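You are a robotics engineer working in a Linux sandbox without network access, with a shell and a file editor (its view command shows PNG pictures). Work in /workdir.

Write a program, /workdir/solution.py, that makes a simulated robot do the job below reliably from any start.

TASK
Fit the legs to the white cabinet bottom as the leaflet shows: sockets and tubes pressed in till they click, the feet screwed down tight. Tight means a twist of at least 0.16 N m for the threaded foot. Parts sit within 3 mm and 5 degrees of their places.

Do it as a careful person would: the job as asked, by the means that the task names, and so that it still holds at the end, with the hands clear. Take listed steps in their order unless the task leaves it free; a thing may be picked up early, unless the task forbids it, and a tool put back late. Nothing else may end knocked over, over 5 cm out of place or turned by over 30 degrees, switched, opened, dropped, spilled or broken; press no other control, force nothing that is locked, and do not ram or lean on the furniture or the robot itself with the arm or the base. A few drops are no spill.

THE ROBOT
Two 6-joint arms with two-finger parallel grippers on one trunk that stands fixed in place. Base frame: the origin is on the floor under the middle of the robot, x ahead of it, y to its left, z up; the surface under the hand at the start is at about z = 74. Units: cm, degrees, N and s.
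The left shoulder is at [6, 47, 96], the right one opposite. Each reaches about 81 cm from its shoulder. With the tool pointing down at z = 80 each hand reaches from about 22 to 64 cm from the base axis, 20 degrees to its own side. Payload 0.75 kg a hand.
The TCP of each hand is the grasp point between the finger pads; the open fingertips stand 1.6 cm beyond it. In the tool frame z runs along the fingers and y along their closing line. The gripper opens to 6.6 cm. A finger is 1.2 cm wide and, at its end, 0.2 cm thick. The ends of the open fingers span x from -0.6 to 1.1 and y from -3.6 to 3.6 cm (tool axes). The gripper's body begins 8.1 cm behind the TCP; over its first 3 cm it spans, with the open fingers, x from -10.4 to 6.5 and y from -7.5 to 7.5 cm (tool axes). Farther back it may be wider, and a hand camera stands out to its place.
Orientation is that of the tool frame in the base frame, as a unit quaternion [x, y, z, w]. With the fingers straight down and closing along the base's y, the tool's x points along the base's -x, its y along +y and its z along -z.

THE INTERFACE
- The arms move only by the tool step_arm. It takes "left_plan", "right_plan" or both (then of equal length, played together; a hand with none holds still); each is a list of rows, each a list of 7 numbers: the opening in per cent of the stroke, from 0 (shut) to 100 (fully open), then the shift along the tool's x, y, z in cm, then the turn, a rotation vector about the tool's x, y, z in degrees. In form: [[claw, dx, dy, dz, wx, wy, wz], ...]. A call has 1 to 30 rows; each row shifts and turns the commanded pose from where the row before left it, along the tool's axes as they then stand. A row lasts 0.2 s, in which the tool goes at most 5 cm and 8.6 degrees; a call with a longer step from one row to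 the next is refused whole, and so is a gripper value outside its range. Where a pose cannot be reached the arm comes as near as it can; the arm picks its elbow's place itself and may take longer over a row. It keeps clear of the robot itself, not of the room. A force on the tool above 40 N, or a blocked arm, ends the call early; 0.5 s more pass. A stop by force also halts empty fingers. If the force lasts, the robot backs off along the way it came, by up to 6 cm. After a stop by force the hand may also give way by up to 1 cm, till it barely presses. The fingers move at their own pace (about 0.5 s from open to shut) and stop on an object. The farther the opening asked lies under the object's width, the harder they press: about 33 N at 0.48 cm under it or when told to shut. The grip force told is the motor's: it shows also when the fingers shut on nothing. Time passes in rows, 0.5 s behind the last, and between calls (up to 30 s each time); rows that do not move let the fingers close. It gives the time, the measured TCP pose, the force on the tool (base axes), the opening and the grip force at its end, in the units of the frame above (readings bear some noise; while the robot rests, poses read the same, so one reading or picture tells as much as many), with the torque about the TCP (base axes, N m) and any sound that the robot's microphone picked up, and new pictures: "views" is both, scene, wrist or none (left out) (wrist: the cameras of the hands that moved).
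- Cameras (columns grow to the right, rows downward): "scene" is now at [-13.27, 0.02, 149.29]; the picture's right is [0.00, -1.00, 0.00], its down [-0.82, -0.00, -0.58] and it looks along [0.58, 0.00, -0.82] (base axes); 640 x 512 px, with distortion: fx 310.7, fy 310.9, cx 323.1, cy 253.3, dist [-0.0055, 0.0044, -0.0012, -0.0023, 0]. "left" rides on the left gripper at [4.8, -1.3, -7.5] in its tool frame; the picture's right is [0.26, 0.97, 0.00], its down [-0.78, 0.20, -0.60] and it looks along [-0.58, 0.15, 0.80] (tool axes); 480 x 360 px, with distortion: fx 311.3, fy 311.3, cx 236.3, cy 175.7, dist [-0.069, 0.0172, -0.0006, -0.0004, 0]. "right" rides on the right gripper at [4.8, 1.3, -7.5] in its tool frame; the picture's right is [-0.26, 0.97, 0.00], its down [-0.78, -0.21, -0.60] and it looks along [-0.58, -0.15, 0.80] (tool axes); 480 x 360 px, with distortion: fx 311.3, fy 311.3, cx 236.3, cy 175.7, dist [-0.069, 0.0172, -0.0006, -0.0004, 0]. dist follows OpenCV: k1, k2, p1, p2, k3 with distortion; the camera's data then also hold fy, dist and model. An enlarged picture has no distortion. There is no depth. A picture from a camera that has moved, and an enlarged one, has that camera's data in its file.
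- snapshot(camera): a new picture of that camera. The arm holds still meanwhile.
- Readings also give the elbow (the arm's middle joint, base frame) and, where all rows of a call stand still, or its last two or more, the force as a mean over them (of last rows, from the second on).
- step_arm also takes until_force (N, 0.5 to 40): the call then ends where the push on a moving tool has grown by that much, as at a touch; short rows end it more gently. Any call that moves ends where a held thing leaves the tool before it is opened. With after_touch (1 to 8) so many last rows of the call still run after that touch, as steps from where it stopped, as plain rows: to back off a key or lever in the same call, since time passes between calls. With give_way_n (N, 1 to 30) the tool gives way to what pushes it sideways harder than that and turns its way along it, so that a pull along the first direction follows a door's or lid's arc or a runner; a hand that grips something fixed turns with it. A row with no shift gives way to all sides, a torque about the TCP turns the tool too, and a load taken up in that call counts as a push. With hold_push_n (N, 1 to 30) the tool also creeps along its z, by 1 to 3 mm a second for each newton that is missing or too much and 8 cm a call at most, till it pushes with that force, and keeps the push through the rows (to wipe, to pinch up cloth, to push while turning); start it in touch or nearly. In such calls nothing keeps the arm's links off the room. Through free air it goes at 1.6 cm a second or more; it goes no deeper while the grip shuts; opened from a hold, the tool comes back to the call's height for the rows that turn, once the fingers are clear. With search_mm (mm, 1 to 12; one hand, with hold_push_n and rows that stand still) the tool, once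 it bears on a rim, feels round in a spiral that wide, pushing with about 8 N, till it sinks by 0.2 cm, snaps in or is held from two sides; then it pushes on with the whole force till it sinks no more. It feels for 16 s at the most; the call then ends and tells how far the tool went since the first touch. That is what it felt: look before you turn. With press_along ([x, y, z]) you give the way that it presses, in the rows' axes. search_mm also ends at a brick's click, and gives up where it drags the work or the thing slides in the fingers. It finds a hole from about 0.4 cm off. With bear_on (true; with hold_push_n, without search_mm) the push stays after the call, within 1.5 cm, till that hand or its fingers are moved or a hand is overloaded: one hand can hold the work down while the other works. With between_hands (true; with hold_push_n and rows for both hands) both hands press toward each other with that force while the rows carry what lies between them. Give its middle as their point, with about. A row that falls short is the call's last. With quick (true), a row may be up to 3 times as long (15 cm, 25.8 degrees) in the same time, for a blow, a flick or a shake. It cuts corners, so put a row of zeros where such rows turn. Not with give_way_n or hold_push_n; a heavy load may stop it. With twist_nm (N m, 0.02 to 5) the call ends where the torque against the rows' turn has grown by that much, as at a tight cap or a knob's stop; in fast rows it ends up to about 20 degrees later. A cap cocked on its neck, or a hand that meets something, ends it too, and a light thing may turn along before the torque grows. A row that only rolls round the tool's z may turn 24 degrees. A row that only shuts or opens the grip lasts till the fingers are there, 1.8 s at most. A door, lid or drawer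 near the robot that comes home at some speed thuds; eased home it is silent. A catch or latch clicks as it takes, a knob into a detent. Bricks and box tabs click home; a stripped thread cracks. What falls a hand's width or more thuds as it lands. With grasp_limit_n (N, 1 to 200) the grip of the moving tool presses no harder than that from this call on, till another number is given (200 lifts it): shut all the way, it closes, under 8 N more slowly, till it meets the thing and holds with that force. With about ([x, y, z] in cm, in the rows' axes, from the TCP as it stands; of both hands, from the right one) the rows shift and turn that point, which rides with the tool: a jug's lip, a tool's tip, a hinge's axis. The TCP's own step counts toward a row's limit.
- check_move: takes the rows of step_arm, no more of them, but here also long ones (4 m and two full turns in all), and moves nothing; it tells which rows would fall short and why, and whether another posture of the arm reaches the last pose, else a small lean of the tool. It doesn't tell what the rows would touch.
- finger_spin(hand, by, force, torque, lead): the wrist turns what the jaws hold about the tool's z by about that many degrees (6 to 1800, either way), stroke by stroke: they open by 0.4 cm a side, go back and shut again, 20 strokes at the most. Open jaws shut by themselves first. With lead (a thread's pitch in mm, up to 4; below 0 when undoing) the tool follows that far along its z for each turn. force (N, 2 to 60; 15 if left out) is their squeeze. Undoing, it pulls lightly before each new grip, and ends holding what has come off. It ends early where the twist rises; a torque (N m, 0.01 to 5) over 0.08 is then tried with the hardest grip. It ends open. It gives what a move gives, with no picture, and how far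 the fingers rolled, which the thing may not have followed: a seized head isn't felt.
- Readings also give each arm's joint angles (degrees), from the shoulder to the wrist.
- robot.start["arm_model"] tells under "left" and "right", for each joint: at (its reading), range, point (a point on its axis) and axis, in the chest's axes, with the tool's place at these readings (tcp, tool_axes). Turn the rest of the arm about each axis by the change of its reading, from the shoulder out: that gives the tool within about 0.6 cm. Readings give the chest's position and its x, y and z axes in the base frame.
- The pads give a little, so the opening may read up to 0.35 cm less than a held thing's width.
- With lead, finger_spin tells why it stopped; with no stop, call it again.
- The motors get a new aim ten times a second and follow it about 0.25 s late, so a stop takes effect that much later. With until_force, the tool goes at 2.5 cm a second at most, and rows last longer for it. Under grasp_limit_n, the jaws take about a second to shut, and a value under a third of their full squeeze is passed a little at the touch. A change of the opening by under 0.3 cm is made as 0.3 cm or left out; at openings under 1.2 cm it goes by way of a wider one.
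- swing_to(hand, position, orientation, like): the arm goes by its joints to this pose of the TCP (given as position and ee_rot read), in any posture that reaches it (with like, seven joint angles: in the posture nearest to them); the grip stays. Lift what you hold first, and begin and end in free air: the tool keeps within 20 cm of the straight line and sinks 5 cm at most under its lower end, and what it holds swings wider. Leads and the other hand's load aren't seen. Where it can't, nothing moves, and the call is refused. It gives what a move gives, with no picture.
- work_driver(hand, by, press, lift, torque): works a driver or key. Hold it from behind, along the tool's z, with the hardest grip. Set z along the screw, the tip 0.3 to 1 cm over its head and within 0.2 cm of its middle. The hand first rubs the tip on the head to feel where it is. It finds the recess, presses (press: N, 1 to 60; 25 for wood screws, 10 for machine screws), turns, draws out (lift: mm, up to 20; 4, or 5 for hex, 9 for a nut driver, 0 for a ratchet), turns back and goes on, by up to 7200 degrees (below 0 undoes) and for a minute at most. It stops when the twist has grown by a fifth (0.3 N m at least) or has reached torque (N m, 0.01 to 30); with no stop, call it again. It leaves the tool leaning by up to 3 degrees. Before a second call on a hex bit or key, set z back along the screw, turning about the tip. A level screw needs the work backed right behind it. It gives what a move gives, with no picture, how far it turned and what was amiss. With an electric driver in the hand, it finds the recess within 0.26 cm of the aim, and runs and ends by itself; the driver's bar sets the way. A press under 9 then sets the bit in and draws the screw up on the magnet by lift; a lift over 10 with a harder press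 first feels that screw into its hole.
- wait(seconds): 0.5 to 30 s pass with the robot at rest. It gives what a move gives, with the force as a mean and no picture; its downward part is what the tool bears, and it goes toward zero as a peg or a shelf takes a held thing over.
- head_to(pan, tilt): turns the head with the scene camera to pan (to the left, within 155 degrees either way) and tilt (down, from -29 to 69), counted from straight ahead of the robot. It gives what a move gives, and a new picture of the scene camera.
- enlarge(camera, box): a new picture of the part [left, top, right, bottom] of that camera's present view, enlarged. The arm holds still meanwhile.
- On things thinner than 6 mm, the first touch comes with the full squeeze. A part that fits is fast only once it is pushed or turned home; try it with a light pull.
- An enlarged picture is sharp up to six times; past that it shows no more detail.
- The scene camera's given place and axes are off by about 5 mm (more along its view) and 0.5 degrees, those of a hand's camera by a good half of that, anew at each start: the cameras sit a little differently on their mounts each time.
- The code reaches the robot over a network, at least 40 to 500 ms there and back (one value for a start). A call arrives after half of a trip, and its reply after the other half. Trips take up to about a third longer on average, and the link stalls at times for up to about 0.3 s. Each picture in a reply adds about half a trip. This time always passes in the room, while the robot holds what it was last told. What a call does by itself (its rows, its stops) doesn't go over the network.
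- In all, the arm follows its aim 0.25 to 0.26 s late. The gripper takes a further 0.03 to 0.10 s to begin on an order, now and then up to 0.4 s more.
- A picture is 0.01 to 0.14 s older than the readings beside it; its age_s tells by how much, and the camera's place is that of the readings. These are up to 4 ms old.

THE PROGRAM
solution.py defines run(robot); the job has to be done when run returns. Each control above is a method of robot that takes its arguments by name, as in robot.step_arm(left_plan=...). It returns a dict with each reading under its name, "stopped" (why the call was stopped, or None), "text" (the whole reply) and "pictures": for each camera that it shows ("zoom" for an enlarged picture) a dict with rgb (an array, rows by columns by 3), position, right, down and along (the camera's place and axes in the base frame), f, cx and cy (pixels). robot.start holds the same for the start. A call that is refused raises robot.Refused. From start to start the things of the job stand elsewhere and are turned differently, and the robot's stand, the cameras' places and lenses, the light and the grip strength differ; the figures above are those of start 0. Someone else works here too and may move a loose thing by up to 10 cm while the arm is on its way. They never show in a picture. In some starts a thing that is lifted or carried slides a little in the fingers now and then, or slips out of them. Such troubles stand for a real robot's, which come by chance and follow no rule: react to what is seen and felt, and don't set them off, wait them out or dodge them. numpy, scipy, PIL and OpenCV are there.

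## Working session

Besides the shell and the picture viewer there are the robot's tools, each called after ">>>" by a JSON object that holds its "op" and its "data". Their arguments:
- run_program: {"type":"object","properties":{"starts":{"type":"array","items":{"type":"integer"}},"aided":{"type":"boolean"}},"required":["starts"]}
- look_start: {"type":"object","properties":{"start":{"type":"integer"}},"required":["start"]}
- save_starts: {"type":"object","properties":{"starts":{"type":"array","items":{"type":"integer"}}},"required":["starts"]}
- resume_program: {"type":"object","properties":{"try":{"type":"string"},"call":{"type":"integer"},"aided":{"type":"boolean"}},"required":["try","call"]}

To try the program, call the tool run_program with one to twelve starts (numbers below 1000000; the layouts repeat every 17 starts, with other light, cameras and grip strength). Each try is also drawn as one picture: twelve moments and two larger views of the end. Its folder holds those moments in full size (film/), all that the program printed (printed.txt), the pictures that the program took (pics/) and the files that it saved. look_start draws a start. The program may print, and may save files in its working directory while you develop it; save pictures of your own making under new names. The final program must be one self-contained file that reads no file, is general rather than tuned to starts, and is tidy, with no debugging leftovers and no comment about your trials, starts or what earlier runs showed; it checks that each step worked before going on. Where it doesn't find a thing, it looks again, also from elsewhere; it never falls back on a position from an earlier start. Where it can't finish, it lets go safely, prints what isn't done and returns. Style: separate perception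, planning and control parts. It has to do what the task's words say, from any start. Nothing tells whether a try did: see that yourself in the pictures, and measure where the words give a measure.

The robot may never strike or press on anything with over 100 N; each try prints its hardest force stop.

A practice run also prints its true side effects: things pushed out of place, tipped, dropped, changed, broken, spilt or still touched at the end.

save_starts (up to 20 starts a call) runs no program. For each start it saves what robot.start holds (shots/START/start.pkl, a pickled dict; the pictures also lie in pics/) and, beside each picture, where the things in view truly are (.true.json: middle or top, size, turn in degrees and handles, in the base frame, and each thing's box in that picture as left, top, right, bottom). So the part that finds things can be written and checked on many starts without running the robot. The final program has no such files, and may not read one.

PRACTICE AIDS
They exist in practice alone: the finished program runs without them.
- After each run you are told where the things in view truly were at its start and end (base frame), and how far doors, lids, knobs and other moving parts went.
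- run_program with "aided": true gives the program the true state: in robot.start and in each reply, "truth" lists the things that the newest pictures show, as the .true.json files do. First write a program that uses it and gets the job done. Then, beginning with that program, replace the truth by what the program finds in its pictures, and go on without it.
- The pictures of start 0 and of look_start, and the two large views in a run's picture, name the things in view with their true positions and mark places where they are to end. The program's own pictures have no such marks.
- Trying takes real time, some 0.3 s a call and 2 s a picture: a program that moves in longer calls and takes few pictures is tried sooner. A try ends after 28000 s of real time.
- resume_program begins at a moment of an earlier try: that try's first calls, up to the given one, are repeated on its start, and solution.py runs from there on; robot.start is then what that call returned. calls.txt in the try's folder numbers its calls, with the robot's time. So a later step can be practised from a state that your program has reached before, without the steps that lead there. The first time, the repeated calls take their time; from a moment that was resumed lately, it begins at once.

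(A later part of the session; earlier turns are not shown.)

```bash
cd /workdir && cat src/40_plan.py
```

```text
# ======================================================================================
# Planning
# ======================================================================================

AZIMUTHS = np.arange(0, 360, 15)
PITCHES = np.array([0] + [sign * pitch for pitch in (10, 20, 30, 45, 60, 75, 90, 105, 120, 135) for sign in (-1, 1)])
BACK_OFF = 5.5          # from a grasp, along the fingers
LIFT = 3.5
HOVER = 2.5             # over a site, while the camera looks at it
CAGE = 3.3              # the opening with which the fingertips roll a lying tube
SWEEP_STEP = 5          # degrees between the tool poses of a screwing stroke
STAGE_COST = 7.0
ROLL_COST = 3.0

# Points round the panel's rim, as balls without a radius.
RIM = np.array([(*(a + t * np.subtract(b, a)), 0) for a, b in outline(14, 12, -0.6) for t in np.arange(0, 1, 0.04)])


def pinch(height, azimuth, pitch):
    """The tool's pose, in a part's frame, when it holds the part at this height on its axis."""
    return shift(0, 0, height) @ turn("z", azimuth) @ turn("y", 180 - np.asarray(pitch)) @ shift(-PINCH)


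def backed(tool, distance=BACK_OFF):
    return tool @ shift(0, 0, -distance)


def lean(tool):
    return angle(tool[..., :3, 2], -UP)


def aligned(T, thing):
    """The pose T, turned about its axis as the part is now, so far as the part's shape allows."""
    M = inverse(T) @ thing.pose
    about = np.degrees(np.arctan2(M[1, 0] - M[0, 1], M[0, 0] + M[1, 1]))
    return T @ turn("z", about if thing.kind.round else 180 * round(about / 180))


def openings(kind):
    return min(kind.width + 1.8, STROKE), kind.width + 0.8


def crowding(gap):
    return np.where(gap > -0.35, excess(-gap, -0.55, 0.24), np.inf)


def strain(arm, tools):
    """How ill each of these tool poses suits the arm; infinite where it is out of reach."""
    q = arm.cal.joints(tools)
    bend = q[..., 2] - arm.kin.crook
    inside = np.all((q > arm.kin.low + 5) & (q < arm.kin.high - (5, 1.5, 5, 8, 4, 5)), -1)
    cost = excess(-bend, -38, 15) + excess(-q[..., 4], -38, 13) + excess(np.abs(q[..., 3]), 20, 55)
    gap = room(tools, np.vstack([BODY, (0, 0, 0, 4)]), ROBOT, -np.inf, within=1.5)
    cost = cost + excess(np.abs(q[..., 5]), 150, 20) + excess(-gap, -1.5, 1.0)
    return np.where(inside & (bend > 14) & (q[..., 4] > 14) & (gap > 0), cost, np.inf)


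def blindness(arm, tools, point):
    """The cost of this point's lying beyond the top of the hand camera's picture."""
    seen = apply(inverse(tools @ arm.cal.mount()), [point])[..., 0, :]
    above = np.degrees(np.arctan2(-seen[..., 1], seen[..., 2]))
    return np.where(above < 46, excess(above, 32, 5), np.inf)


@cache
def grasps(kind):
    """The ways to pinch a kind of part, by height, pitch and azimuth, and how poor each is."""
    tools = np.array([pinch(height, AZIMUTHS, PITCHES[:, None]) for height in kind.holds])
    others = [Thing(Shape(kind.shape.solids[1:]), np.eye(4))]
    gap = np.minimum(room(tools, hand_balls(kind.width), others, -np.inf) + 0.3,
                     room(tools, BODY, [part(kind, np.eye(4))], -np.inf))
    shallow = 1.2 * np.arange(len(kind.holds))[:, None, None]
    view = angle(apply(tools, [LENS])[..., 0, :] - kind.middle, UP)
    end_on = excess(-view, -kind.oblique, 7).clip(max=3.5)
    return tools, np.where(gap > 0.3, crowding(gap), np.inf) + shallow + end_on + (PITCHES[:, None] / 55) ** 2


@dataclass(eq=False)
class Target:
    """A pose in which to leave a part, the turns about its axis that do as well, and the cost of what remains."""
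    pose: np.ndarray
    turns: np.ndarray
    site: tuple = None
    remainder: float = 0.0


@dataclass
class Pick:
    """A grasp of a part, which may first have to be rolled aside."""
    cost: float
    arm: object
    thing: Thing
    roll: np.ndarray
    grasp: np.ndarray
    opening: float

    @property
    def tool(self):
        return shift(self.roll) @ self.thing.pose @ self.grasp


@dataclass
class Place:
    cost: float
    target: Target
    pose: np.ndarray
    opening: float


@dataclass
class Route:
    """The first pick of a part, where it may be left, and for each arm and grasp the cost of going on."""
    pick: Pick
    targets: list
    onward: dict


class Planner:
    """Chooses hands, grasps, places and ways."""

    def __init__(self, world, arms):
        self.world, self.arms = world, arms
        self.failed = []        # tool poses at which something did not work

    # ---- grasping and placing

    def handling(self, tools, kind, things, lift=LIFT, wanted=True):
        """For each arm, the cost of having the hand at each of these poses round a part; and the best opening."""
        costs = {arm: np.full(tools.shape[:-2], np.inf) for arm in self.arms}
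        some = wanted & (lean(tools) < 85)
        for arm, cost in costs.items():
            T = tools[some]
            cost[some] = strain(arm, T) + 0.2 * (strain(arm, backed(T)) + strain(arm, shift(0, 0, lift) @ T))
        some = np.isfinite(np.min(list(costs.values()), axis=0))
        crowd, opening = np.full((2,) + some.shape, np.inf), np.array(openings(kind))
        for k in (0, 1):
            way = np.array([backed(tools[some], d) for d in (0, 2, BACK_OFF)])
            crowd[k][some] = crowding(room(way, hand_balls(opening[k]), things, within=0.6).min(0)) + 1.5 * k
            some &= crowd[0] > 1.5
        grazing = angle(tools[..., :3, :3] @ (-0.55, 0, 0.83), -UP)
        common = crowd.min(0) + (lean(tools) / 45) ** 2 + excess(grazing, 45, 22)
        return {arm: cost + common for arm, cost in costs.items()}, opening[crowd.argmin(0)]

    def leaving(self, tools, kind, target, things, wanted=True, lift=LIFT):
        """The same, for leaving a part at a target."""
        if target.site is None:
            return self.handling(tools, kind, things, lift, wanted)
        costs, opening = self.handling(tools, kind, things, lift + kind.entry, wanted & (lean(tools) < kind.slant))
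        extra = 8 * (lean(tools) / kind.slant) ** 2 + self.distrust(tools)
        site = target.pose[:3, 3] - (kind.seat + kind.entry) * UP
        return {arm: cost + extra + blindness(arm, tools, site) for arm, cost in costs.items()}, opening

    def distrust(self, tools):
        """The cost of being like a tool pose at which something did not work."""
        return sum(8 * np.exp(-(length(tools[..., :3, 3] - tool[:3, 3]) / 3) ** 2 - (turning(tool, tools) / 25) ** 2)
                   for tool in self.failed)

    def eased(self, thing, things):
        """How far to roll a lying tube from what flanks it, so that the fingers get round it."""
        if thing.kind is not TUBE or abs(thing.tilt - 90) > 10:
            return np.zeros(3)
        steps = np.arange(-2, 2.1, 0.25)
        rolls = steps[:, None] * unit(np.cross(thing.pose[:3, 2], UP))
        axis = apply(thing.pose, np.linspace(0.3, 7.7, 8)[:, None] * UP) + rolls[:, None]
        gaps = np.min([t.distance(axis) for t in things] + [self.world.table.inside(axis) - 2], axis=(0, 2))
        return rolls[np.argmax(gaps.clip(max=3.2) - 0.1 * np.abs(steps))]

    def best_pick(self, parts, onward, near=None):
        """The cheapest grasp of one of these parts; with `near`, one that is little turned from that tool pose."""
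        picks = []
        for thing in parts:
            grips, own = grasps(thing.kind)
            things = self.world.things(thing)
            eased = self.eased(thing, things)
            for roll in [0 * eased] + [eased] * bool(eased.any()):
                tools = shift(roll) @ thing.pose @ grips
                wanted = np.isfinite(own + np.min(list(onward.values()), axis=0))
                costs, opening = self.handling(tools, thing.kind, things, wanted=wanted)
                extra = own + self.distrust(tools) + ROLL_COST * roll.any()
                extra = extra + (0 if near is None else turning(near, tools) / 25)
                for arm in onward:
                    cost = costs[arm] + extra + onward[arm]
                    k = np.unravel_index(np.argmin(cost), cost.shape)
                    picks.append(Pick(cost[k], arm, thing, roll, grips[k], opening[k]))
        return min(picks, key=lambda pick: pick.cost)

    def straddle(self, arm, tube):
        """The tool's pose with its fingertips on the shoulders of a lying tube."""
        tools = shift(tube.middle) @ turn("z", heading(tube.pose[:3, 2]) + np.array([[0], [180]]))
        tools = (tools @ turn("y", np.arange(130, 231, 10)) @ shift(-PINCH)).reshape(-1, 4, 4)
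        tools[:, 2, 3] += tube.middle[2] + 0.85 - apply(tools, hand_balls(CAGE)[:, :3])[..., 2].min(1)
        gaps = room(shift(0, 0, 0.4) @ tools, hand_balls(CAGE), self.world.things(tube))
        cost = strain(arm, tools) + crowding(gaps) + (lean(tools) / 30) ** 2 + turning(arm.tool, tools) / 90
        return tools[np.argmin(cost)] if np.isfinite(cost.min()) else None

    def spots(self, parts, count):
        """Free level places, on the table or the panel, on which to set one of these parts down."""
        world = self.world
        grid = np.array([(x, y, TABLE) for x in np.arange(24, 62, 2.0) for y in np.arange(-44, 45, 2.0)])
        grid[world.panel.covers(grid, -4), 2] += PANEL_THICKNESS
        others = [t for t in world.things(*parts[:len(parts) == 1]) if t is not world.panel]
        gap = np.min([t.distance(grid + UP) for t in others] + [world.table.inside(grid) - 2]
                     + [length(grid - apply(world.panel.pose, (*site, 0))) - 2.5 for site in SITES]
                     + [np.where(grid[:, 2] > TABLE, 9, world.panel.distance(grid + UP))], axis=0)
        reach = np.array([length((grid - arm.kin.shoulder)[:, :2]) for arm in self.arms])
        cost = np.where(gap > 4.5, excess(reach.max(0), 50, 8) + excess(-gap, -8, 2.5), np.inf)
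        found = []
        while len(found) < count and np.isfinite(cost.min()):
            found.append(grid[np.argmin(cost)])
            cost = cost + 30 * np.exp(-(length(grid - found[-1]) / 8) ** 2)
            cost[np.all(grid == found[-1], 1)] = np.inf
        return found

    def stages(self, kind, parts, lying):
        """Targets at which to set a part down for a new grasp."""
        attitudes = [turn("z", yaw) @ turn("x", kind.lying) for yaw in range(0, 360, 30)] if lying else [np.eye(4)]
        turns = AZIMUTHS if kind.round or not lying else np.array([0, 180])
        found = []
        for spot in self.spots(parts, 4 if lying else 8):
            for attitude in attitudes:
                T = kind.at(spot, attitude).pose
                found.append(Target(shift(0, 0, spot[2] - part(kind, T).corners[:, 2].min()) @ T, turns))
        return found

    def site_target(self, kind, site):
        return Target(self.world.seat(site, kind), AZIMUTHS if kind.round else np.array([0, 180]), site)

    def route(self, parts, site=None):
        """How to begin to bring one of these parts to this site, or else out of the way."""
        kind, things = parts[0].kind, self.world.things(*parts)
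        grips, own = grasps(kind)
        onward, targets = {arm: np.full(own.shape, np.inf) for arm in self.arms}, []
        for stops in range(3):
            fresh = self.stages(kind, parts, lying=stops == 2) if stops else [self.site_target(kind, site)][:bool(site)]
            before = dict(onward)
            for target in fresh:
                costs = self.leaving(target.pose @ grips, kind, target, things, np.isfinite(own))[0]
                if stops and site:
                    target.remainder = STAGE_COST + min((costs[arm] + own + before[arm]).min() for arm in self.arms)
                for arm, cost in costs.items():
                    turned = np.min([np.roll(cost, -int(a) // 15, -1) for a in target.turns], axis=0)
                    onward[arm] = np.minimum(onward[arm], turned + target.remainder)
            targets += [target for target in fresh if np.isfinite(target.remainder)]
            pick = self.best_pick(parts, onward)
            if pick.cost < (stops + 1) * (STAGE_COST + 3):
                break
        return Route(pick, targets, onward)

    def best_place(self, arm, kind, held, targets):
        """Where the arm is to leave the part that lies so in its hand."""
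        places = [Place(np.inf, None, None, STROKE)]
        for target in targets:
            poses = target.pose @ turn("z", np.arange(0, 360, 5) if len(target.turns) > 2 else target.turns)
            tools = poses @ inverse(held)
            costs, opening = self.leaving(tools, kind, target, self.world.things(), lift=HOVER)
            cost = costs[arm] + target.remainder + np.nan_to_num(np.abs(arm.cal.joints(tools) - arm.q)[:, 5]) / 400
            k = np.argmin(cost)
            places.append(Place(cost[k], target, poses[k], opening[k]))
        return min(places, key=lambda place: place.cost)

    def top_hold(self, kind, site):
        """The most upright grasp of the part that stands at this site."""
        thing, (grips, own) = part(kind, self.world.seat(site, kind)), grasps(kind)
        others = [t for t in self.world.things() if t.kind is not kind or length(t.middle - thing.middle) > 2]
        tools = thing.pose @ grips
        costs, opening = self.leaving(tools, kind, self.site_target(kind, site), others)
        costs = {arm: cost + own for arm, cost in costs.items()}
        arm = min(self.arms, key=lambda arm: costs[arm].min())
        k = np.unravel_index(np.argmin(costs[arm]), own.shape)
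        return Pick(costs[arm][k], arm, thing, np.zeros(3), grips[k], opening[k])

    def strokes(self, foot):
        """The arm and the longest clockwise sweep of tool poses, in the foot's frame, for screwing it down."""
        azimuths, best = np.arange(720, 0, -SWEEP_STEP), (-np.inf, None, None)
        things = self.world.things()
        for arm, pitch in itertools.product(self.arms, (0, -8, 8, -16, 16, -25, 25, -35, 35)):
            tools = pinch(FOOT.holds[0], azimuths, pitch)
            poses = foot @ tools
            cost = strain(arm, poses) + 0.1 * strain(arm, shift(0, 0, 2) @ poses)
            cost += crowding(room(poses, hand_balls(STROKE), things))
            good = np.isfinite(cost) & (np.abs(np.diff(arm.cal.joints(poses), axis=0, prepend=np.nan)).max(1) < 25)
            for first, last in np.flatnonzero(np.diff(np.r_[0, good, 0])).reshape(-1, 2):
                merit = min(SWEEP_STEP * (last - first), 300) / 25 - abs(pitch) / 4 - np.median(cost[first:last])
                if last - first > 8 and merit > best[0]:
                    spare = max(last - first - 61, 0) // 2
                    best = (merit, arm, tools[first + spare:last - spare])
        return best[1:]

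    # ---- ways through the air

    @staticmethod
    def raised(arm, q, height):
        """Postures that take the tool up to this height, drawing it in where the arm is too short."""
        T = arm.cal.tool(q)
        path = [q]
        for rise in np.arange(1.5, height - T[2, 3] + 1.5, 1.5):
            wrist = T[:3, 3] - arm.kin.hand * T[:3, 2] + rise * UP - arm.kin.shoulder
            span = max(length(wrist - rise * UP), 57.0)
            inward = max(length(wrist[:2]) - np.sqrt(span ** 2 - wrist[2] ** 2), 0)
            step = arm.cal.joints(shift(*(-inward * unit(wrist[:2])), rise) @ T)
            if not (np.abs(step - path[-1]).max() < 25 and 10 < step[4] < arm.kin.high[4] - 2):
                step = path[-1] - (0, 1.8, 0, 0, 0, 0)
            path.append(step)
        return path

    def way(self, arm, goal, balls):
        """The lowest way to this posture on which the hand and its load keep clear: up, across and down."""
        things, best = self.world.things() + ROBOT, (-np.inf, None)
        for height in (0, 84, 87, 90, 93, 96, 100, 105, 110):
            up, down = self.raised(arm, arm.q, height), self.raised(arm, goal, height)[::-1]
            across = np.linspace(up[-1], down[0], int(np.abs(up[-1] - down[0]).max() / 2) + 2)
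            tools = arm.cal.tool(np.vstack([up, across, down]))
            gaps = room(tools, balls, things)
            travel = np.r_[0, np.cumsum(length(np.diff(apply(tools, balls[::9, :3]), axis=0)).max(1))]
            wanted = np.minimum(gaps[0] + 0.2 * travel, gaps[-1] + 0.2 * (travel[-1] - travel)).clip(max=2.6)
            margin = (gaps - wanted).min()
            if margin > best[0]:
                best = (margin, [leg[1:] for leg in (up, across, down) if len(leg) > 1])
            if margin > -0.3:
                break
        return best[1]

    def beside(self, arm, tool):
        """The tool pose drawn back from where the camera looks, so that the load does not hide what is under it."""
        balls = np.vstack([hand_balls(arm.gap), np.c_[arm.load.corners, np.zeros(len(arm.load.corners))]])
        away = unit((tool @ arm.cal.mount() - tool @ arm.load.pose)[:3, 3] * (1, 1, 0))
        for distance in (3.0, 2.0, 1.0):
            shifted = shift(-distance * away) @ tool
            if strain(arm, shifted) < strain(arm, tool) + 4 and room(shifted, balls, self.world.things()) > 1.2:
                return shifted
        return tool

    def aside(self, arm):
        """A posture over the table in which the arm does not hide the panel from the scene camera."""
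        spot = np.array([38.0, np.sign(arm.kin.shoulder[1]) * 38, 97.0])
        return np.r_[arm.cal.joints(shift(spot) @ turn("y", 180))[:5], arm.q[5]]

    def outlooks(self, arm, point, height):
        """Tool poses at this height from which the hand's camera looks at the point, the most upright first."""
        found = []
        for (about_x, about_y), yaw in itertools.product(
                ((0, 0), (0, -8), (0, 18), (22, 12), (-22, 12), (0, 36)), range(0, 360, 30)):
            tool = shift(0, 0, height) @ turn("z", yaw) @ turn("y", 180 + about_y) @ turn("x", about_x)
            eye, ray = (tool @ arm.cal.mount())[:3, [3, 2]].T
            tool = shift(point - eye + ray * (eye[2] - point[2]) / ray[2]) @ tool
            if strain(arm, tool) < 2.5 and room(tool, hand_balls(STROKE), self.world.things(), within=7) > 6:
                found.append(tool)
        return found

    def patrol(self, arm):
        """Postures in which the hand's camera looks, as steeply as may be, over this arm's side of the table."""
        side, postures = np.sign(arm.kin.shoulder[1]), []
        for x, y in ((38, 5), (60, 5), (60, 28), (60, 50), (38, 50), (38, 28)):
            tools = self.outlooks(arm, np.array([x, side * y, TABLE]), 98)
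            if tools:
                postures.append(arm.cal.joints(min(tools, key=lambda T: lean(T @ arm.cal.mount()) + 5 * strain(arm, T))))
        return postures

    def viewpoints(self, arm, count):
        """Postures, as unlike as may be, in which the hand's camera looks at the panel or the nearer board."""
        world = self.world
        slabs = [world.panel] + sorted(world.boards, key=lambda b: length(b.middle - arm.kin.shoulder))[:1]
        postures = arm.cal.joints(np.array([tool for s in slabs for tool in self.outlooks(arm, s.middle, 95)]))
        chosen = [postures[0]]
        while len(chosen) < count:
            apart = length((postures[:, None] - chosen) / (20, 25, 35, 20, 25, 90)).min(1)
            chosen.append(postures[np.argmax(apart)])
        return chosen[:1] + sorted(chosen[1:], key=lambda q: q[5] * np.sign(-chosen[0][5]))

    # ---- the panel's place

    def reach(self, panel, site):
        point = apply(panel, (*site, 0))
        return np.array([length((point - arm.kin.shoulder)[..., :2]) for arm in self.arms])

    def rim_gaps(self, poses):
        """Each thing beside the panel, with how far the panel's rim is from it now and in these poses."""
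        world, poses = self.world, np.array([self.world.panel.pose, *poses])
        for thing in world.boards + world.leaflet + world.beside():
            gaps = room(poses, RIM, [thing], -np.inf)
            yield thing, gaps[0], gaps[1:]

    def clear_places(self, poses, margin):
        """Those poses of the panel that leave this margin to the loose parts, and a little to all else."""
        clear = [gaps > min(now, margin if thing.kind else 1.0) - 0.25 for thing, now, gaps in self.rim_gaps(poses)]
        return [T for k, T in enumerate(poses) if all(row[k] for row in clear)]

    def can_slide(self, arm, tool, goal):
        """Whether the hand that holds the panel with this tool pose can slide it straight to that pose."""
        world = self.world
        way = np.array([world.panel.toward(goal, share).pose for share in np.linspace(0, 1, 12)])
        tools = way @ inverse(world.panel.pose) @ tool
        return (np.isfinite(strain(arm, tools)).all()
                and all(gaps.min() > min(now, 1.0) - 0.25 for _, now, gaps in self.rim_gaps(way))
                and room(tools[1:], hand_balls(STROKE), world.boards + world.leaflet + world.beside()).min() > 0.5)

    def working_places(self, pressing=None):
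        """Poses of the panel, the best first, in which its sites are in easy reach and there is room round the
        loose parts, above all round the nearest of the pressing kind."""
        world, options = self.world, []
        middles = np.reshape([p.middle for p in world.beside()], (-1, 3))
        nearest = min((p for p in world.beside() if p.kind is pressing), default=None,
                      key=lambda p: world.panel.distance(p.middle))
        weights = np.array([8 if p is nearest else 1 for p in world.beside()])
        for d in itertools.product(np.arange(6, -17, -1.0), np.arange(-9, 10, 1.5), (0, -8, 8)):
            end = world.panel.moved(level(d))
            reaches = np.array([self.reach(end.pose, site) for site in SITES])
            sites = apply(end.pose, [(*site, 0) for site in SITES])
            if world.table.inside(sites).min() > 3 and sites[:, 0].min() > 25:
                options.append((excess(reaches.min(1), 51, 3).sum() + 0.3 * excess(reaches.max(1), 55, 6).sum()
                                + excess(-sites[:, 0], -31, 3).sum() + weights @ excess(-end.distance(middles), -6.5, 3)
                                + 0.08 * length(np.array(d[:2])) + 0.1 * abs(d[2]), d, end.pose))
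        return self.clear_places([T for _, _, T in sorted(options)], 1.0 if pressing else 2.5)

    def home_places(self):
        """Poses of the panel near its first place, the best first."""
        misses = itertools.product(np.arange(-3, 1.1, 0.5), np.arange(-3, 3.1, 0.5), (0, -5, 5, -10, 10))
        misses = sorted(misses, key=lambda m: np.hypot(m[0] + 1, m[1]) + 0.15 * abs(m[2]))
        return self.clear_places([nudge(self.world.home, level(m)) for m in misses], 2.5)

    def cramped(self, thing):
        """Whether the part lies so near the panel that the fingers barely get round it."""
        if thing not in self.world.beside() or self.world.panel.distance(thing.middle) > 5:
            return False
        pick = self.best_pick([thing], dict.fromkeys(self.arms, 0.0))
        return np.isinf(pick.cost) or pick.opening < openings(thing.kind)[0]

    def last_foot(self):
        """The site and the foot that are best left till the panel is back home."""
        world, options = self.world, []
        for site in world.open_sites(FOOT):
            legs = {other: KINDS[:2] if other == site else KINDS for other in SITES}
            later = Planner(replace(world, panel=Thing(PANEL, shift(-1, 0, 0) @ world.home), legs=legs), self.arms)
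            pick = later.route(world.loose(FOOT), site).pick
            options.append((min(pick.cost, 60) + excess(self.reach(world.home, site).min(), 50, 2.5), site, pick.thing))
        return min(options, key=lambda option: option[0])[1:]
```

```bash
cd /workdir && cat src/39_eyes.py src/38_wrist.py src/50_arm.py
```

```text
class Eyes:
    """Takes pictures, and keeps the world up to date with what they show."""

    def __init__(self, robot):
        self.robot, self.world = robot, None
        self.error = np.zeros(6)        # of the scene camera's told pose
        self.boxes = []
        self.doubted = []               # parts that a closer look did not bear out

    # ---- the scene camera

    def turn_head(self, tilt):
        view = Picture.of(self.robot.head_to(pan=0, tilt=tilt)["pictures"]["scene"])
        top, bottom = view.project([(82, 0, TABLE), (16, 0, TABLE)])[:, 1]
        left, right = view.project([(30, 66, TABLE), (30, -66, TABLE)])[:, 0].clip(0, view.size[0] - 1)
        width = 1.25 * (bottom - top)
        self.boxes = [[int(u), int(top), int(u + width), int(bottom)] for u in np.linspace(left, right - width, 3)]

    def tiles(self):
        return [Picture.of(self.robot.enlarge(camera="scene", box=box)["pictures"]["zoom"]) for box in self.boxes]

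    def overview(self, tiles):
        return Overview([Picture(t.rgb, t.focal, t.centre, nudge(t.camera, self.error)) for t in tiles])

    def first_look(self):
        """Finds the table and what stands on it; None if the panel does not show."""
        for tilt in (52, 48, 56):
            self.turn_head(tilt)
            tiles, self.error = self.tiles(), np.zeros(6)
            for refining in (True, True, False):
                overview = self.overview(tiles)
                panel, boards = overview.panel(), overview.boards()
                if panel and refining:
                    self.error += camera_error(overview.picture, [panel] + boards)
            if panel:
                table, leaflet = overview.table([panel] + boards), overview.leaflet(panel)
                self.world = World(table, leaflet, panel, boards, home=panel.pose, bench=panel.pose)
                self.note_parts(overview)
                return self.world
        return None

    def survey(self, parts=True):
        """Looks at the table again; False if the panel does not show."""
        overview = self.overview(self.tiles())
        world = self.world
        panel = overview.again(world.panel, TABLE + PANEL_THICKNESS, overview.white, world.fitted() + world.placed())
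        if panel is None:
            return False
        world.panel_seen(panel)
        if parts:
            world.boards = [overview.again(b, TABLE + BOARD_THICKNESS, overview.brown) or b for b in world.boards]
            world.leaflet = overview.leaflet(panel) or world.leaflet
            self.note_parts(overview, world.perched())
        return True

    def note_parts(self, overview, kept=(), least=0.3):
        """Takes the loose parts that this overview shows, beside those that are kept."""
        world = self.world
        finder = PartFinder(overview, world.slabs, world.leaflet + world.fitted() + world.placed() + list(kept),
                            world.table)
        found = finder.find([p for p in world.parts if p not in kept])

        def belief(thing):
            return finder.scores[thing] - 0.3 * sum(
                other.kind is thing.kind and length(other.middle - thing.middle) < 1.5 for other in self.doubted)

        found = list(kept) + sorted((thing for thing in found if belief(thing) > least), key=belief, reverse=True)
        world.parts = [p for kind in KINDS for p in [p for p in found if p.kind is kind][:world.missing(kind)]]
        trace("survey", parts=[(p.kind.name, p.pose, finder.scores.get(p)) for p in found], panel=world.panel.pose)  #DEV

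    # ---- the hands' cameras

    def calibrate(self, arm):
        """Teaches the arm where its camera truly stands now; False if the picture does not tell."""
        picture, world = arm.look(), self.world
        screens = fingers(arm.gap, arm.tool) + world.parts + world.fitted()
        camera, fit = camera_pose(picture, world.slabs, screens, 1 if len(arm.cal.views) > 2 else 4)
        say(f"   view {fit.score:.2f} n {fit.count} miss {offset(picture.camera, camera)}")  #DEV
        if fit.score > 0.45:
            arm.cal.learn(arm.q, camera, fit.information)
        return fit.score > 0.45

    def scan(self, arm):
        """Adds the loose parts that this hand's camera shows."""
        picture = tidied(arm.look(), fingers(arm.gap, arm.tool), self.world)
        self.note_parts(Overview([picture]), self.world.parts, 0.8)

    def part(self, arm, expected):
        """The loose part under the hand, as it truly lies; None if it is not there."""
        world = self.world
        screens = fingers(arm.gap, arm.tool) + [t for t in world.things(expected)
                                                if t.distance(expected.middle) < 8]
        picture = arm.look()
        seen, score = find_part(picture, expected, screens, world.slabs)
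        for kind in KINDS if score < 0.55 else ():
            other, better = find_part(picture, kind.at(expected.middle, expected.pose), screens, world.slabs)
            if better > max(score + 0.1, 0.55) and len(world.loose(kind)) < world.missing(kind):
                seen, score = other, better
        trace("part", picture, [seen], screens, expected=expected.pose, kind=expected.kind.name)  #DEV
        say(f"   part {score:.2f} at {seen.middle} tilt {seen.tilt:.0f} off {seen.middle - expected.middle}")  #DEV
        if score < 0.45 or length(seen.middle - expected.middle) > 3:
            self.doubted.append(expected)
            world.parts.remove(expected)
            return None
        world.parts[world.parts.index(expected)] = seen
        return seen

    def load(self, arm, picture):
        """Notes how the part lies in the hand; False if it does not show there."""
        expected = part(arm.load.kind, arm.tool @ arm.load.pose)
        seen, score = find_held(picture, expected, arm.tool, fingers(arm.gap, arm.tool))
        trace("held", picture, [seen], fingers(arm.gap, arm.tool), expected=expected.pose, kind=seen.kind.name)  #DEV
        say(f"   held {score:.2f} gap {arm.gap} moved {offset(arm.load.pose, inverse(arm.tool) @ seen.pose)}")  #DEV
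        if score > 0.35:
            arm.load = part(seen.kind, inverse(arm.tool) @ seen.pose)
        return score > 0.35

    def panel(self, arm, picture, site, lately=False):
        """Notes where the panel lies as this hand sees it, which it may have done lately; False if it does not show."""
        world = self.world
        screens = fingers(arm.gap, arm.tool) + world.parts + world.placed() + ([arm.carried] if arm.load else [])
        things, centre = [world.panel] + world.fitted(), apply(world.panel.pose, (*site, 0))
        motion, score = find_panel(picture, things, centre, screens, search=not lately)
        if score is None:
            return lately
        if lately and score < 0.6:
            motion, score = max([(motion, score + 0.03), find_panel(picture, things, centre, screens, search=True)],
                                key=lambda pair: pair[1])
        say(f"   panel {score:.2f} moved {offset(world.seat(site, SOCKET), motion @ world.seat(site, SOCKET))}")  #DEV
        trace("panel", picture, [Thing(t.shape, motion @ t.pose, t.kind) for t in things], screens)  #DEV
        if score > 0.5:
            world.panel = Thing(PANEL, motion @ world.panel.pose)
        return score > 0.5

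    def height(self, arm, picture, site, kind, lately=False):
        """How high over its seat the part in this site stands; None if none stands in it the right way up,
        as it may have been seen to lately."""
        seat, screens = self.world.seat(site, kind), fingers(arm.gap, arm.tool)
        doubt = [0.06, 0.06, 0.4, 2, 2, 2]
        fits = [fit_thing(picture, part(kind, seat @ shift(0, 0, z)), doubt, screens)
                for z in (0, kind.play / 2, kind.play, kind.entry)]
        seen, score = max(fits, key=lambda pair: pair[1])
        flipped = fit_thing(picture, seen.flipped(), doubt, screens)[0]
        upright = lately or evidence(picture, flipped, screens) < 1.08 * evidence(picture, seen, screens)
        trace("height", picture, [seen], screens)  #DEV
        say(f"   height {score:.2f} miss {(inverse(seat) @ seen.pose)[:3, 3]} tilt {seen.tilt:.1f} upright {upright}")  #DEV
        return seen.pose[2, 3] - seat[2, 3] if score > 0.42 and upright and self.world.in_site(seen, site) else None

    def stray(self, arm, site, kind):
        """Takes a part that lies on this site, but not as it should, for a loose one."""
        world = self.world
        world.pending = None
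        world.parts = [p for p in world.parts if p not in world.near(site, 1.5)]
        world.parts.append(part(kind, world.seat(site, kind) @ shift(0, 0, kind.entry)))
        seen = self.part(arm, world.parts[-1])
        if seen and seen.kind is kind and world.in_site(seen, site):
            world.parts.remove(seen)
            world.pending = site
# ======================================================================================
# Perception: the hand's camera
# ======================================================================================


def slid(picture, thing, screens, radius):
    """The thing shifted level to where its edges match best, and that match."""
    d, match = sight_of(picture, thing, lambda x: x, screens, 9.0).slide(np.zeros(6), radius, 10)
    return thing.moved(np.r_[picture.ground(picture.project(thing.middle) + d, thing.middle[2]) - thing.middle,
                             0, 0, 0]), match


def fit_thing(picture, thing, doubt, screens, reaches=(14, 8, 5, 3, 2)):
    sight = sight_of(picture, thing, lambda x: x, screens)
    fit = fit_edges([sight], doubt, reaches=reaches)
    support = sight.support(fit.x, 1.6)
    return thing.moved(fit.x), support.sum() / (len(support) + 25)


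def evidence(picture, thing, screens):
    """How much edge in the picture the thing accounts for, less what it claims in vain. Edges that coincide
    count once."""
    sight = sight_of(picture, thing, lambda x: x, screens)
    pixels, support = sight.samples(np.zeros(6))[1], sight.support(np.zeros(6), 1.6)
    crowd = np.exp(-0.5 * (length(pixels[:, None] - pixels) / 3) ** 2).sum(1)
    return float(np.sum((support - 0.3) / crowd)) if len(support) else 0.0


def buried(thing, slabs):
    """How deep a part would reach into the table or a slab, other than by standing in a hole."""
    lowest = thing.corners[:, 2].min()
    depths = [0.0, TABLE - lowest]
    for slab_ in slabs:
        if slab_.covers(thing.middle, -1.5):
            in_hole = thing.tilt < 15 and (slab_.shape is BOARD or thing.kind is SOCKET)
            depths.append(slab_.middle[2] - (thing.pose[2, 3] + thing.kind.sunk if in_hole else lowest))
    return max(depths)


def settlings(thing, within):
    """A round part tipped, by so many degrees at most, into each of the attitudes in which it can rest."""
    axis = unit(np.cross(UP, thing.pose[:3, 2]))
    tips = [about_x - thing.tilt for about_x, _ in thing.kind.rests if thing.kind.round]
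    return [thing.moved(np.r_[0, 0, 0, tip * axis]) for tip in tips if abs(tip) < within]


def find_part(picture, expected, screens, slabs):
    """The part that lies about where one is expected, in whatever attitude, and how well it matches."""
    kind = expected.kind

    def fitted(guess, tipping=9.0):
        return fit_thing(picture, guess, [0.5] * 3 + [tipping, tipping, 9], screens)

    def merit(fit):
        thing, score = fit
        favour = 1.15 if angle(thing.pose[:3, 2], expected.pose[:3, 2]) < 20 else 1.0
        favour *= 1.15 if settlings(thing, 3) else 1.0
        return evidence(picture, thing, screens) * score * favour / (1 + excess(buried(thing, slabs), 0.4, 0.7))

    guesses = sorted((slid(picture, kind.at(expected.middle, attitude), [], 30) for attitude in kind.attitudes),
                     key=lambda pair: -pair[1])
    guesses = [expected, slid(picture, expected, screens, 40)[0]] + [guess for guess, _ in guesses[:6]]
    fits = [fitted(guess) for guess in guesses]
    fits.append(fitted(max(fits, key=merit)[0].flipped()))
    fits += [fitted(guess, 1.0) for thing, _ in fits for guess in settlings(thing, 19)]
    return max(fits, key=merit)


def find_held(picture, expected, tool, screens):
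    """The part between the fingers, which may have slid or swung there, and how well it matches."""
    axes = np.kron(np.eye(2), tool[:3, :3])
    doubt = axes @ np.diag(np.array([0.3, 0.12, 0.3, 2.5, 6, 4]) ** 2) @ axes.T
    best = fit_thing(picture, expected, doubt, screens, (20, 12, 7, 4, 2.5))
    if best[1] < 0.6:
        pivot = tool @ shift(PINCH)
        guesses = [part(expected.kind, pivot @ shift(x, 0, z) @ turn("y", swing) @ inverse(pivot) @ expected.pose)
                   for x, z in ((0, 0), (0, 0.6), (0.4, 0), (-0.4, 0), (0, -0.5)) for swing in (0, -12, 12, -26, 26)]
        fits = [fit_thing(picture, guess, doubt, screens, (16, 9, 5, 2.5)) for guess in guesses]
        best = max([(best[0], best[1] + 0.03)] + fits, key=lambda pair: pair[1])
    return best


def find_panel(picture, things, centre, screens, search):
    """The shift (4 x 4) that lays the panel and the parts on it on the picture, and how well they match;
    None for that if too little of them can show."""
    about, to_camera = shift(centre), inverse(picture.camera)

    def motion(x):
        return nudge(about, x) @ inverse(about)

    def sight(thing):
        others = [(s.shape, to_camera @ s.pose) for s in screens + things[1:] if s is not thing]
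        return Sight(picture, thing.shape, lambda x: to_camera @ motion(x) @ thing.pose, others)

    sights = [sight(thing) for thing in things]
    sights = [s for s in sights if len(s.samples(np.zeros(6))[0]) > 15]
    if not sights:
        return np.eye(4), None
    doubt = [0.8, 0.8, 0.25, 0.5, 0.5, 3.0] if search else [0.15, 0.15, 0.1, 0.2, 0.2, 0.6]
    best = fit_edges(sights, doubt, reaches=(20, 12, 7, 4, 2.5) if search else (8, 4, 2.5))
    if search and best.score < 0.6:
        starts = [(x, y, 0, 0, 0, a) for x in (-0.9, 0, 0.9) for y in (-0.9, 0, 0.9) for a in (-4, 0, 4)]
        supports = {x: np.concatenate([s.support(np.array(x), 7.0) for s in sights]) for x in starts}
        starts.sort(key=lambda x: -supports[x].sum() / (len(supports[x]) + 10))
        best = max([best] + [fit_edges(sights, doubt, x, (20, 12, 7, 4, 2.5)) for x in starts[:5]],
                   key=lambda fit: fit.score)
    return motion(best.x), best.score


def camera_pose(picture, slabs, screens, doubt):
    """Where the camera truly stands, as told by the slabs in its picture: the pose and its fit."""
    to_camera = inverse(picture.camera)
    screens = [(s.shape, to_camera @ s.pose) for s in screens]
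    sights = [Sight(picture, s.shape, lambda x, s=s: inverse(nudge(picture.camera, x)) @ s.pose, screens, 4.0)
              for s in slabs]
    chief = max(sights, key=lambda s: len(s.samples(np.zeros(6))[0]) * (2 if s.shape is PANEL else 1))
    fits = []
    for roll in (0, -doubt, doubt) if doubt > 1 else (0,):
        x = np.r_[0, 0, 0, picture.camera[:3, 2] * roll]
        d = chief.slide(x, int(12 * doubt), 6)[0]
        x[3:] += 0.9 * picture.camera[:3, :3] @ np.degrees([d[1], -d[0], 0]) / picture.focal[0]
        fits.append(fit_edges(sights, [1, 1, 1, 4, 4, 4], x, reaches=(16, 10, 5, 3, 2)))
    fit = max(fits, key=lambda f: f.score)
    return nudge(picture.camera, fit.x), fit


def tidied(picture, hand, world):
    """The picture with its rim and the fingers painted over in the table's colour."""
    rows, columns = np.indices(picture.rgb.shape[:2])
    blind = cv2.dilate(picture.silhouette(hand).astype(np.uint8), np.ones((21, 21))) > 0
    blind |= ~picture.inside(np.stack([columns, rows], -1), 4)
    bare = world.table.inside(picture.ground(np.stack([columns, rows], -1), TABLE)) > 1
    bare &= ~blind & ~picture.silhouette(world.things())
    picture.rgb[blind] = np.median(picture.rgb[bare if bare.any() else ~blind], axis=0)
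    return picture
# ======================================================================================
# Control: one arm
# ======================================================================================

STIFFNESS = np.array([43, 265, 227, 10, 37, 10.4])      # of the joints, N m a radian


class Setback(Exception):
    """A step did not work, and the table has to be looked at again."""


def lag(q, way):
    """How far the motors' aim stands from joints that have come to rest moving that way (-1 to 1)."""
    a = np.radians(q)
    upper, fore = np.sin(a[1] + 0.196), np.sin(a[1] + a[2])
    hand = fore * np.cos(a[4]) + np.cos(a[1] + a[2]) * np.sin(a[4]) * np.cos(a[3])
    rising = np.array([0.16, -0.43 * upper, 0.11, 0.23, 0.23 - 0.22 * hand, 0.28])
    falling = np.array([-0.17, -0.27 - 1.54 * upper - 1.33 * fore - 0.29 * hand, -0.82, -0.18,
                        -0.25 - 0.13 * hand, -0.21])
    return (rising + falling) / 2 + way * (rising - falling) / 2


class Arm:
    """One arm. `q` is what its joints read, `aim` is what its motors have been told, and `load` is the part
    that it holds, in the tool's frame."""

    def __init__(self, robot, name):
        self.robot, self.name = robot, name
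        start = robot.start
        self.kin = Kinematics(start["arm_model"][name], np.array(start["chest position"]))
        self.opening, self.load = STROKE, None
        self.clicked = self.popped = False      # what has been heard
        self.adrift = True      # whether the aim is known only roughly
        self.note(start)
        self.cal = Calibration(self.kin, inverse(self.told) @ Picture.of(start["pictures"][name]).camera)
        self.aim = self.q + lag(self.q, 0)

    def note(self, reply):
        def read(key):
            return np.array(reply[f"{self.name}_{key}"], float)

        self.told = pose(Rotation.from_quat(read("ee_rot")).as_matrix(), read("position"))
        self.force, self.torque, self.gap = read("force"), read("wrist_torque"), float(read("finger_gap"))
        coarse = read("joint angles")[[0, 1, 3, 4, 5, 6]]
        slopes = self.kin.jacobian(coarse) * np.r_[[np.pi / 180] * 3, [1] * 3][:, None]
        weights = 1 / np.r_[[0.01] * 3, [0.04] * 3]
        self.q = coarse + np.linalg.lstsq(np.vstack([slopes * weights[:, None], np.eye(6) / 0.03]),
                                          np.r_[offset(self.kin.tool(coarse), self.told) * weights, np.zeros(6)],
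                                          rcond=None)[0]
        self.clicked |= any(word in str(reply.get("heard")) for word in ("snap", "click"))
        self.popped |= "pop" in str(reply.get("heard"))
        if reply.get("heard") or reply.get("stopped"): say("   !", reply.get("heard"), reply.get("stopped"))  #DEV
        return reply

    @property
    def tool(self):
        return self.cal.tool(self.q)

    @property
    def carried(self):
        return part(self.load.kind, self.tool @ self.load.pose)

    def grips(self, kind):
        return abs(self.gap - kind.width) < 0.6

    def send(self, aims, opening=None, **options):
        """Plays these aims, one a row; tells why the call was stopped, if it was."""
        self.opening = self.opening if opening is None else opening
        claw = float(np.clip(100 * self.opening / STROKE, 0, 100))
        aims = self.divided(aims)
        for k in range(0, len(aims), 30):
            poses = self.kin.tool(np.vstack([self.aim, aims[k:k + 30]]))
            rows = [[claw, *step[:3, 3].tolist(), *rotvec_of(step).tolist()] for step in inverse(poses[:-1]) @ poses[1:]]
            self.reply = self.note(self.robot.step_arm(**{f"{self.name}_plan": rows}, **options))
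            if self.reply["stopped"]:
                self.aim, self.adrift = self.q.copy(), True
                return self.reply["stopped"]
            if any(key.startswith(f"{self.name} hand out of reach") for key in self.reply):
                self.aim, self.adrift = self.q + lag(self.q, 0), True
                return "it cannot take that pose"
            self.aim = aims[k:k + 30][-1]
        return None

    def divided(self, aims):
        """The aims with more of them wherever a step is too long for one row."""
        aims = np.vstack([self.aim, aims])
        poses = self.kin.tool(aims)
        steps = inverse(poses[:-1]) @ poses[1:]
        parts = (np.maximum(length(steps[:, :3, 3]) / 4.5, length(rotvec_of(steps)) / 8.0)).astype(int) + 1
        return np.vstack([np.linspace(a, b, n + 1)[1:] for a, b, n in zip(aims, aims[1:], parts)])

    def look(self):
        self.send([self.aim], views="wrist")
        picture = Picture.of(self.reply["pictures"][self.name])
        picture.camera = self.cal.camera(self.q)
        return picture

    def anchor(self):
        """In free air: gives the motors their aim outright, where a stop has left it uncertain."""
        aim = self.q + lag(self.q, 0)
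        T = self.kin.tool(aim)
        self.note(self.robot.swing_to(hand=self.name, position=T[:3, 3].tolist(),
                                      orientation=Rotation.from_matrix(T[:3, :3]).as_quat().tolist(),
                                      like=np.insert(aim, 2, 0).tolist()))
        self.aim, self.adrift = aim, False

    def follow(self, path, opening=None, pace=1.0, **options):
        """Goes through these joint postures, leading each joint by what its friction needs."""
        path = np.vstack([self.q, path])
        poses = self.kin.tool(path)
        steps = inverse(poses[:-1]) @ poses[1:]
        cost = np.max([length(steps[:, :3, 3]) / 2.5, length(rotvec_of(steps)) / 6.0,
                       np.abs(np.diff(path, axis=0)).max(1) / 10.0], axis=0) / pace
        along = np.r_[0, np.cumsum(cost + 1e-6)]
        marks = np.linspace(0, along[-1], int(along[-1]) + 2)
        path = np.array([np.interp(marks, along, joint) for joint in path.T]).T
        middle = lag(self.q, 0)
        way = ((self.aim - self.q - middle) / (lag(self.q, 1) - middle)).clip(-1, 1)
        aims = []
        for before, q in zip(path, path[1:]):
            way = (way + (q - before) / 0.15).clip(-1, 1)
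            if not aims:
                taut = self.q + lag(self.q, way)
                aims += list(np.linspace(self.aim, taut, int(np.abs(taut - self.aim).max() / 1.3) + 1)[1:])
            aims.append(q + lag(q, way))
        return self.send(aims, opening, **options)

    def line(self, T, **options):
        """Moves the tool straight to this pose, or as far toward it as the arm goes."""
        d = offset(self.tool, T)
        n = int(max(length(d[:3]) / 0.5, length(d[3:]) / 4)) + 1
        path = [self.q]
        for k in range(1, n + 1):
            q = self.cal.joints(nudge(self.tool, d * k / n))
            if not (np.abs(q - path[-1]).max() < 20 and np.all((q > self.kin.low) & (q < self.kin.high))):
                break
            path.append(q)
        return self.follow(path[1:] or path, **options)

    def grip(self, opening, **options):
        return self.send([self.aim] * 3, opening, **options)

    def lead(self, point, push, twist=0.0):
        """How far beyond the joints the aim must lie for the tool to push down at this point and twist clockwise."""
        slopes = self.kin.jacobian(self.q + self.cal.x[:6], apply(inverse(self.cal.foot()), point))
        return -np.degrees((slopes[2] * push / 100 + slopes[5] * twist) / STIFFNESS)

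    def slack(self, motion):
        """The aim at which the arm, where it stands, is just about to begin this motion of the tool."""
        way = (self.cal.joints(nudge(self.tool, np.array(motion, float))) - self.q) / 0.15
        return self.q + lag(self.q, np.nan_to_num(way).clip(-1, 1))
```

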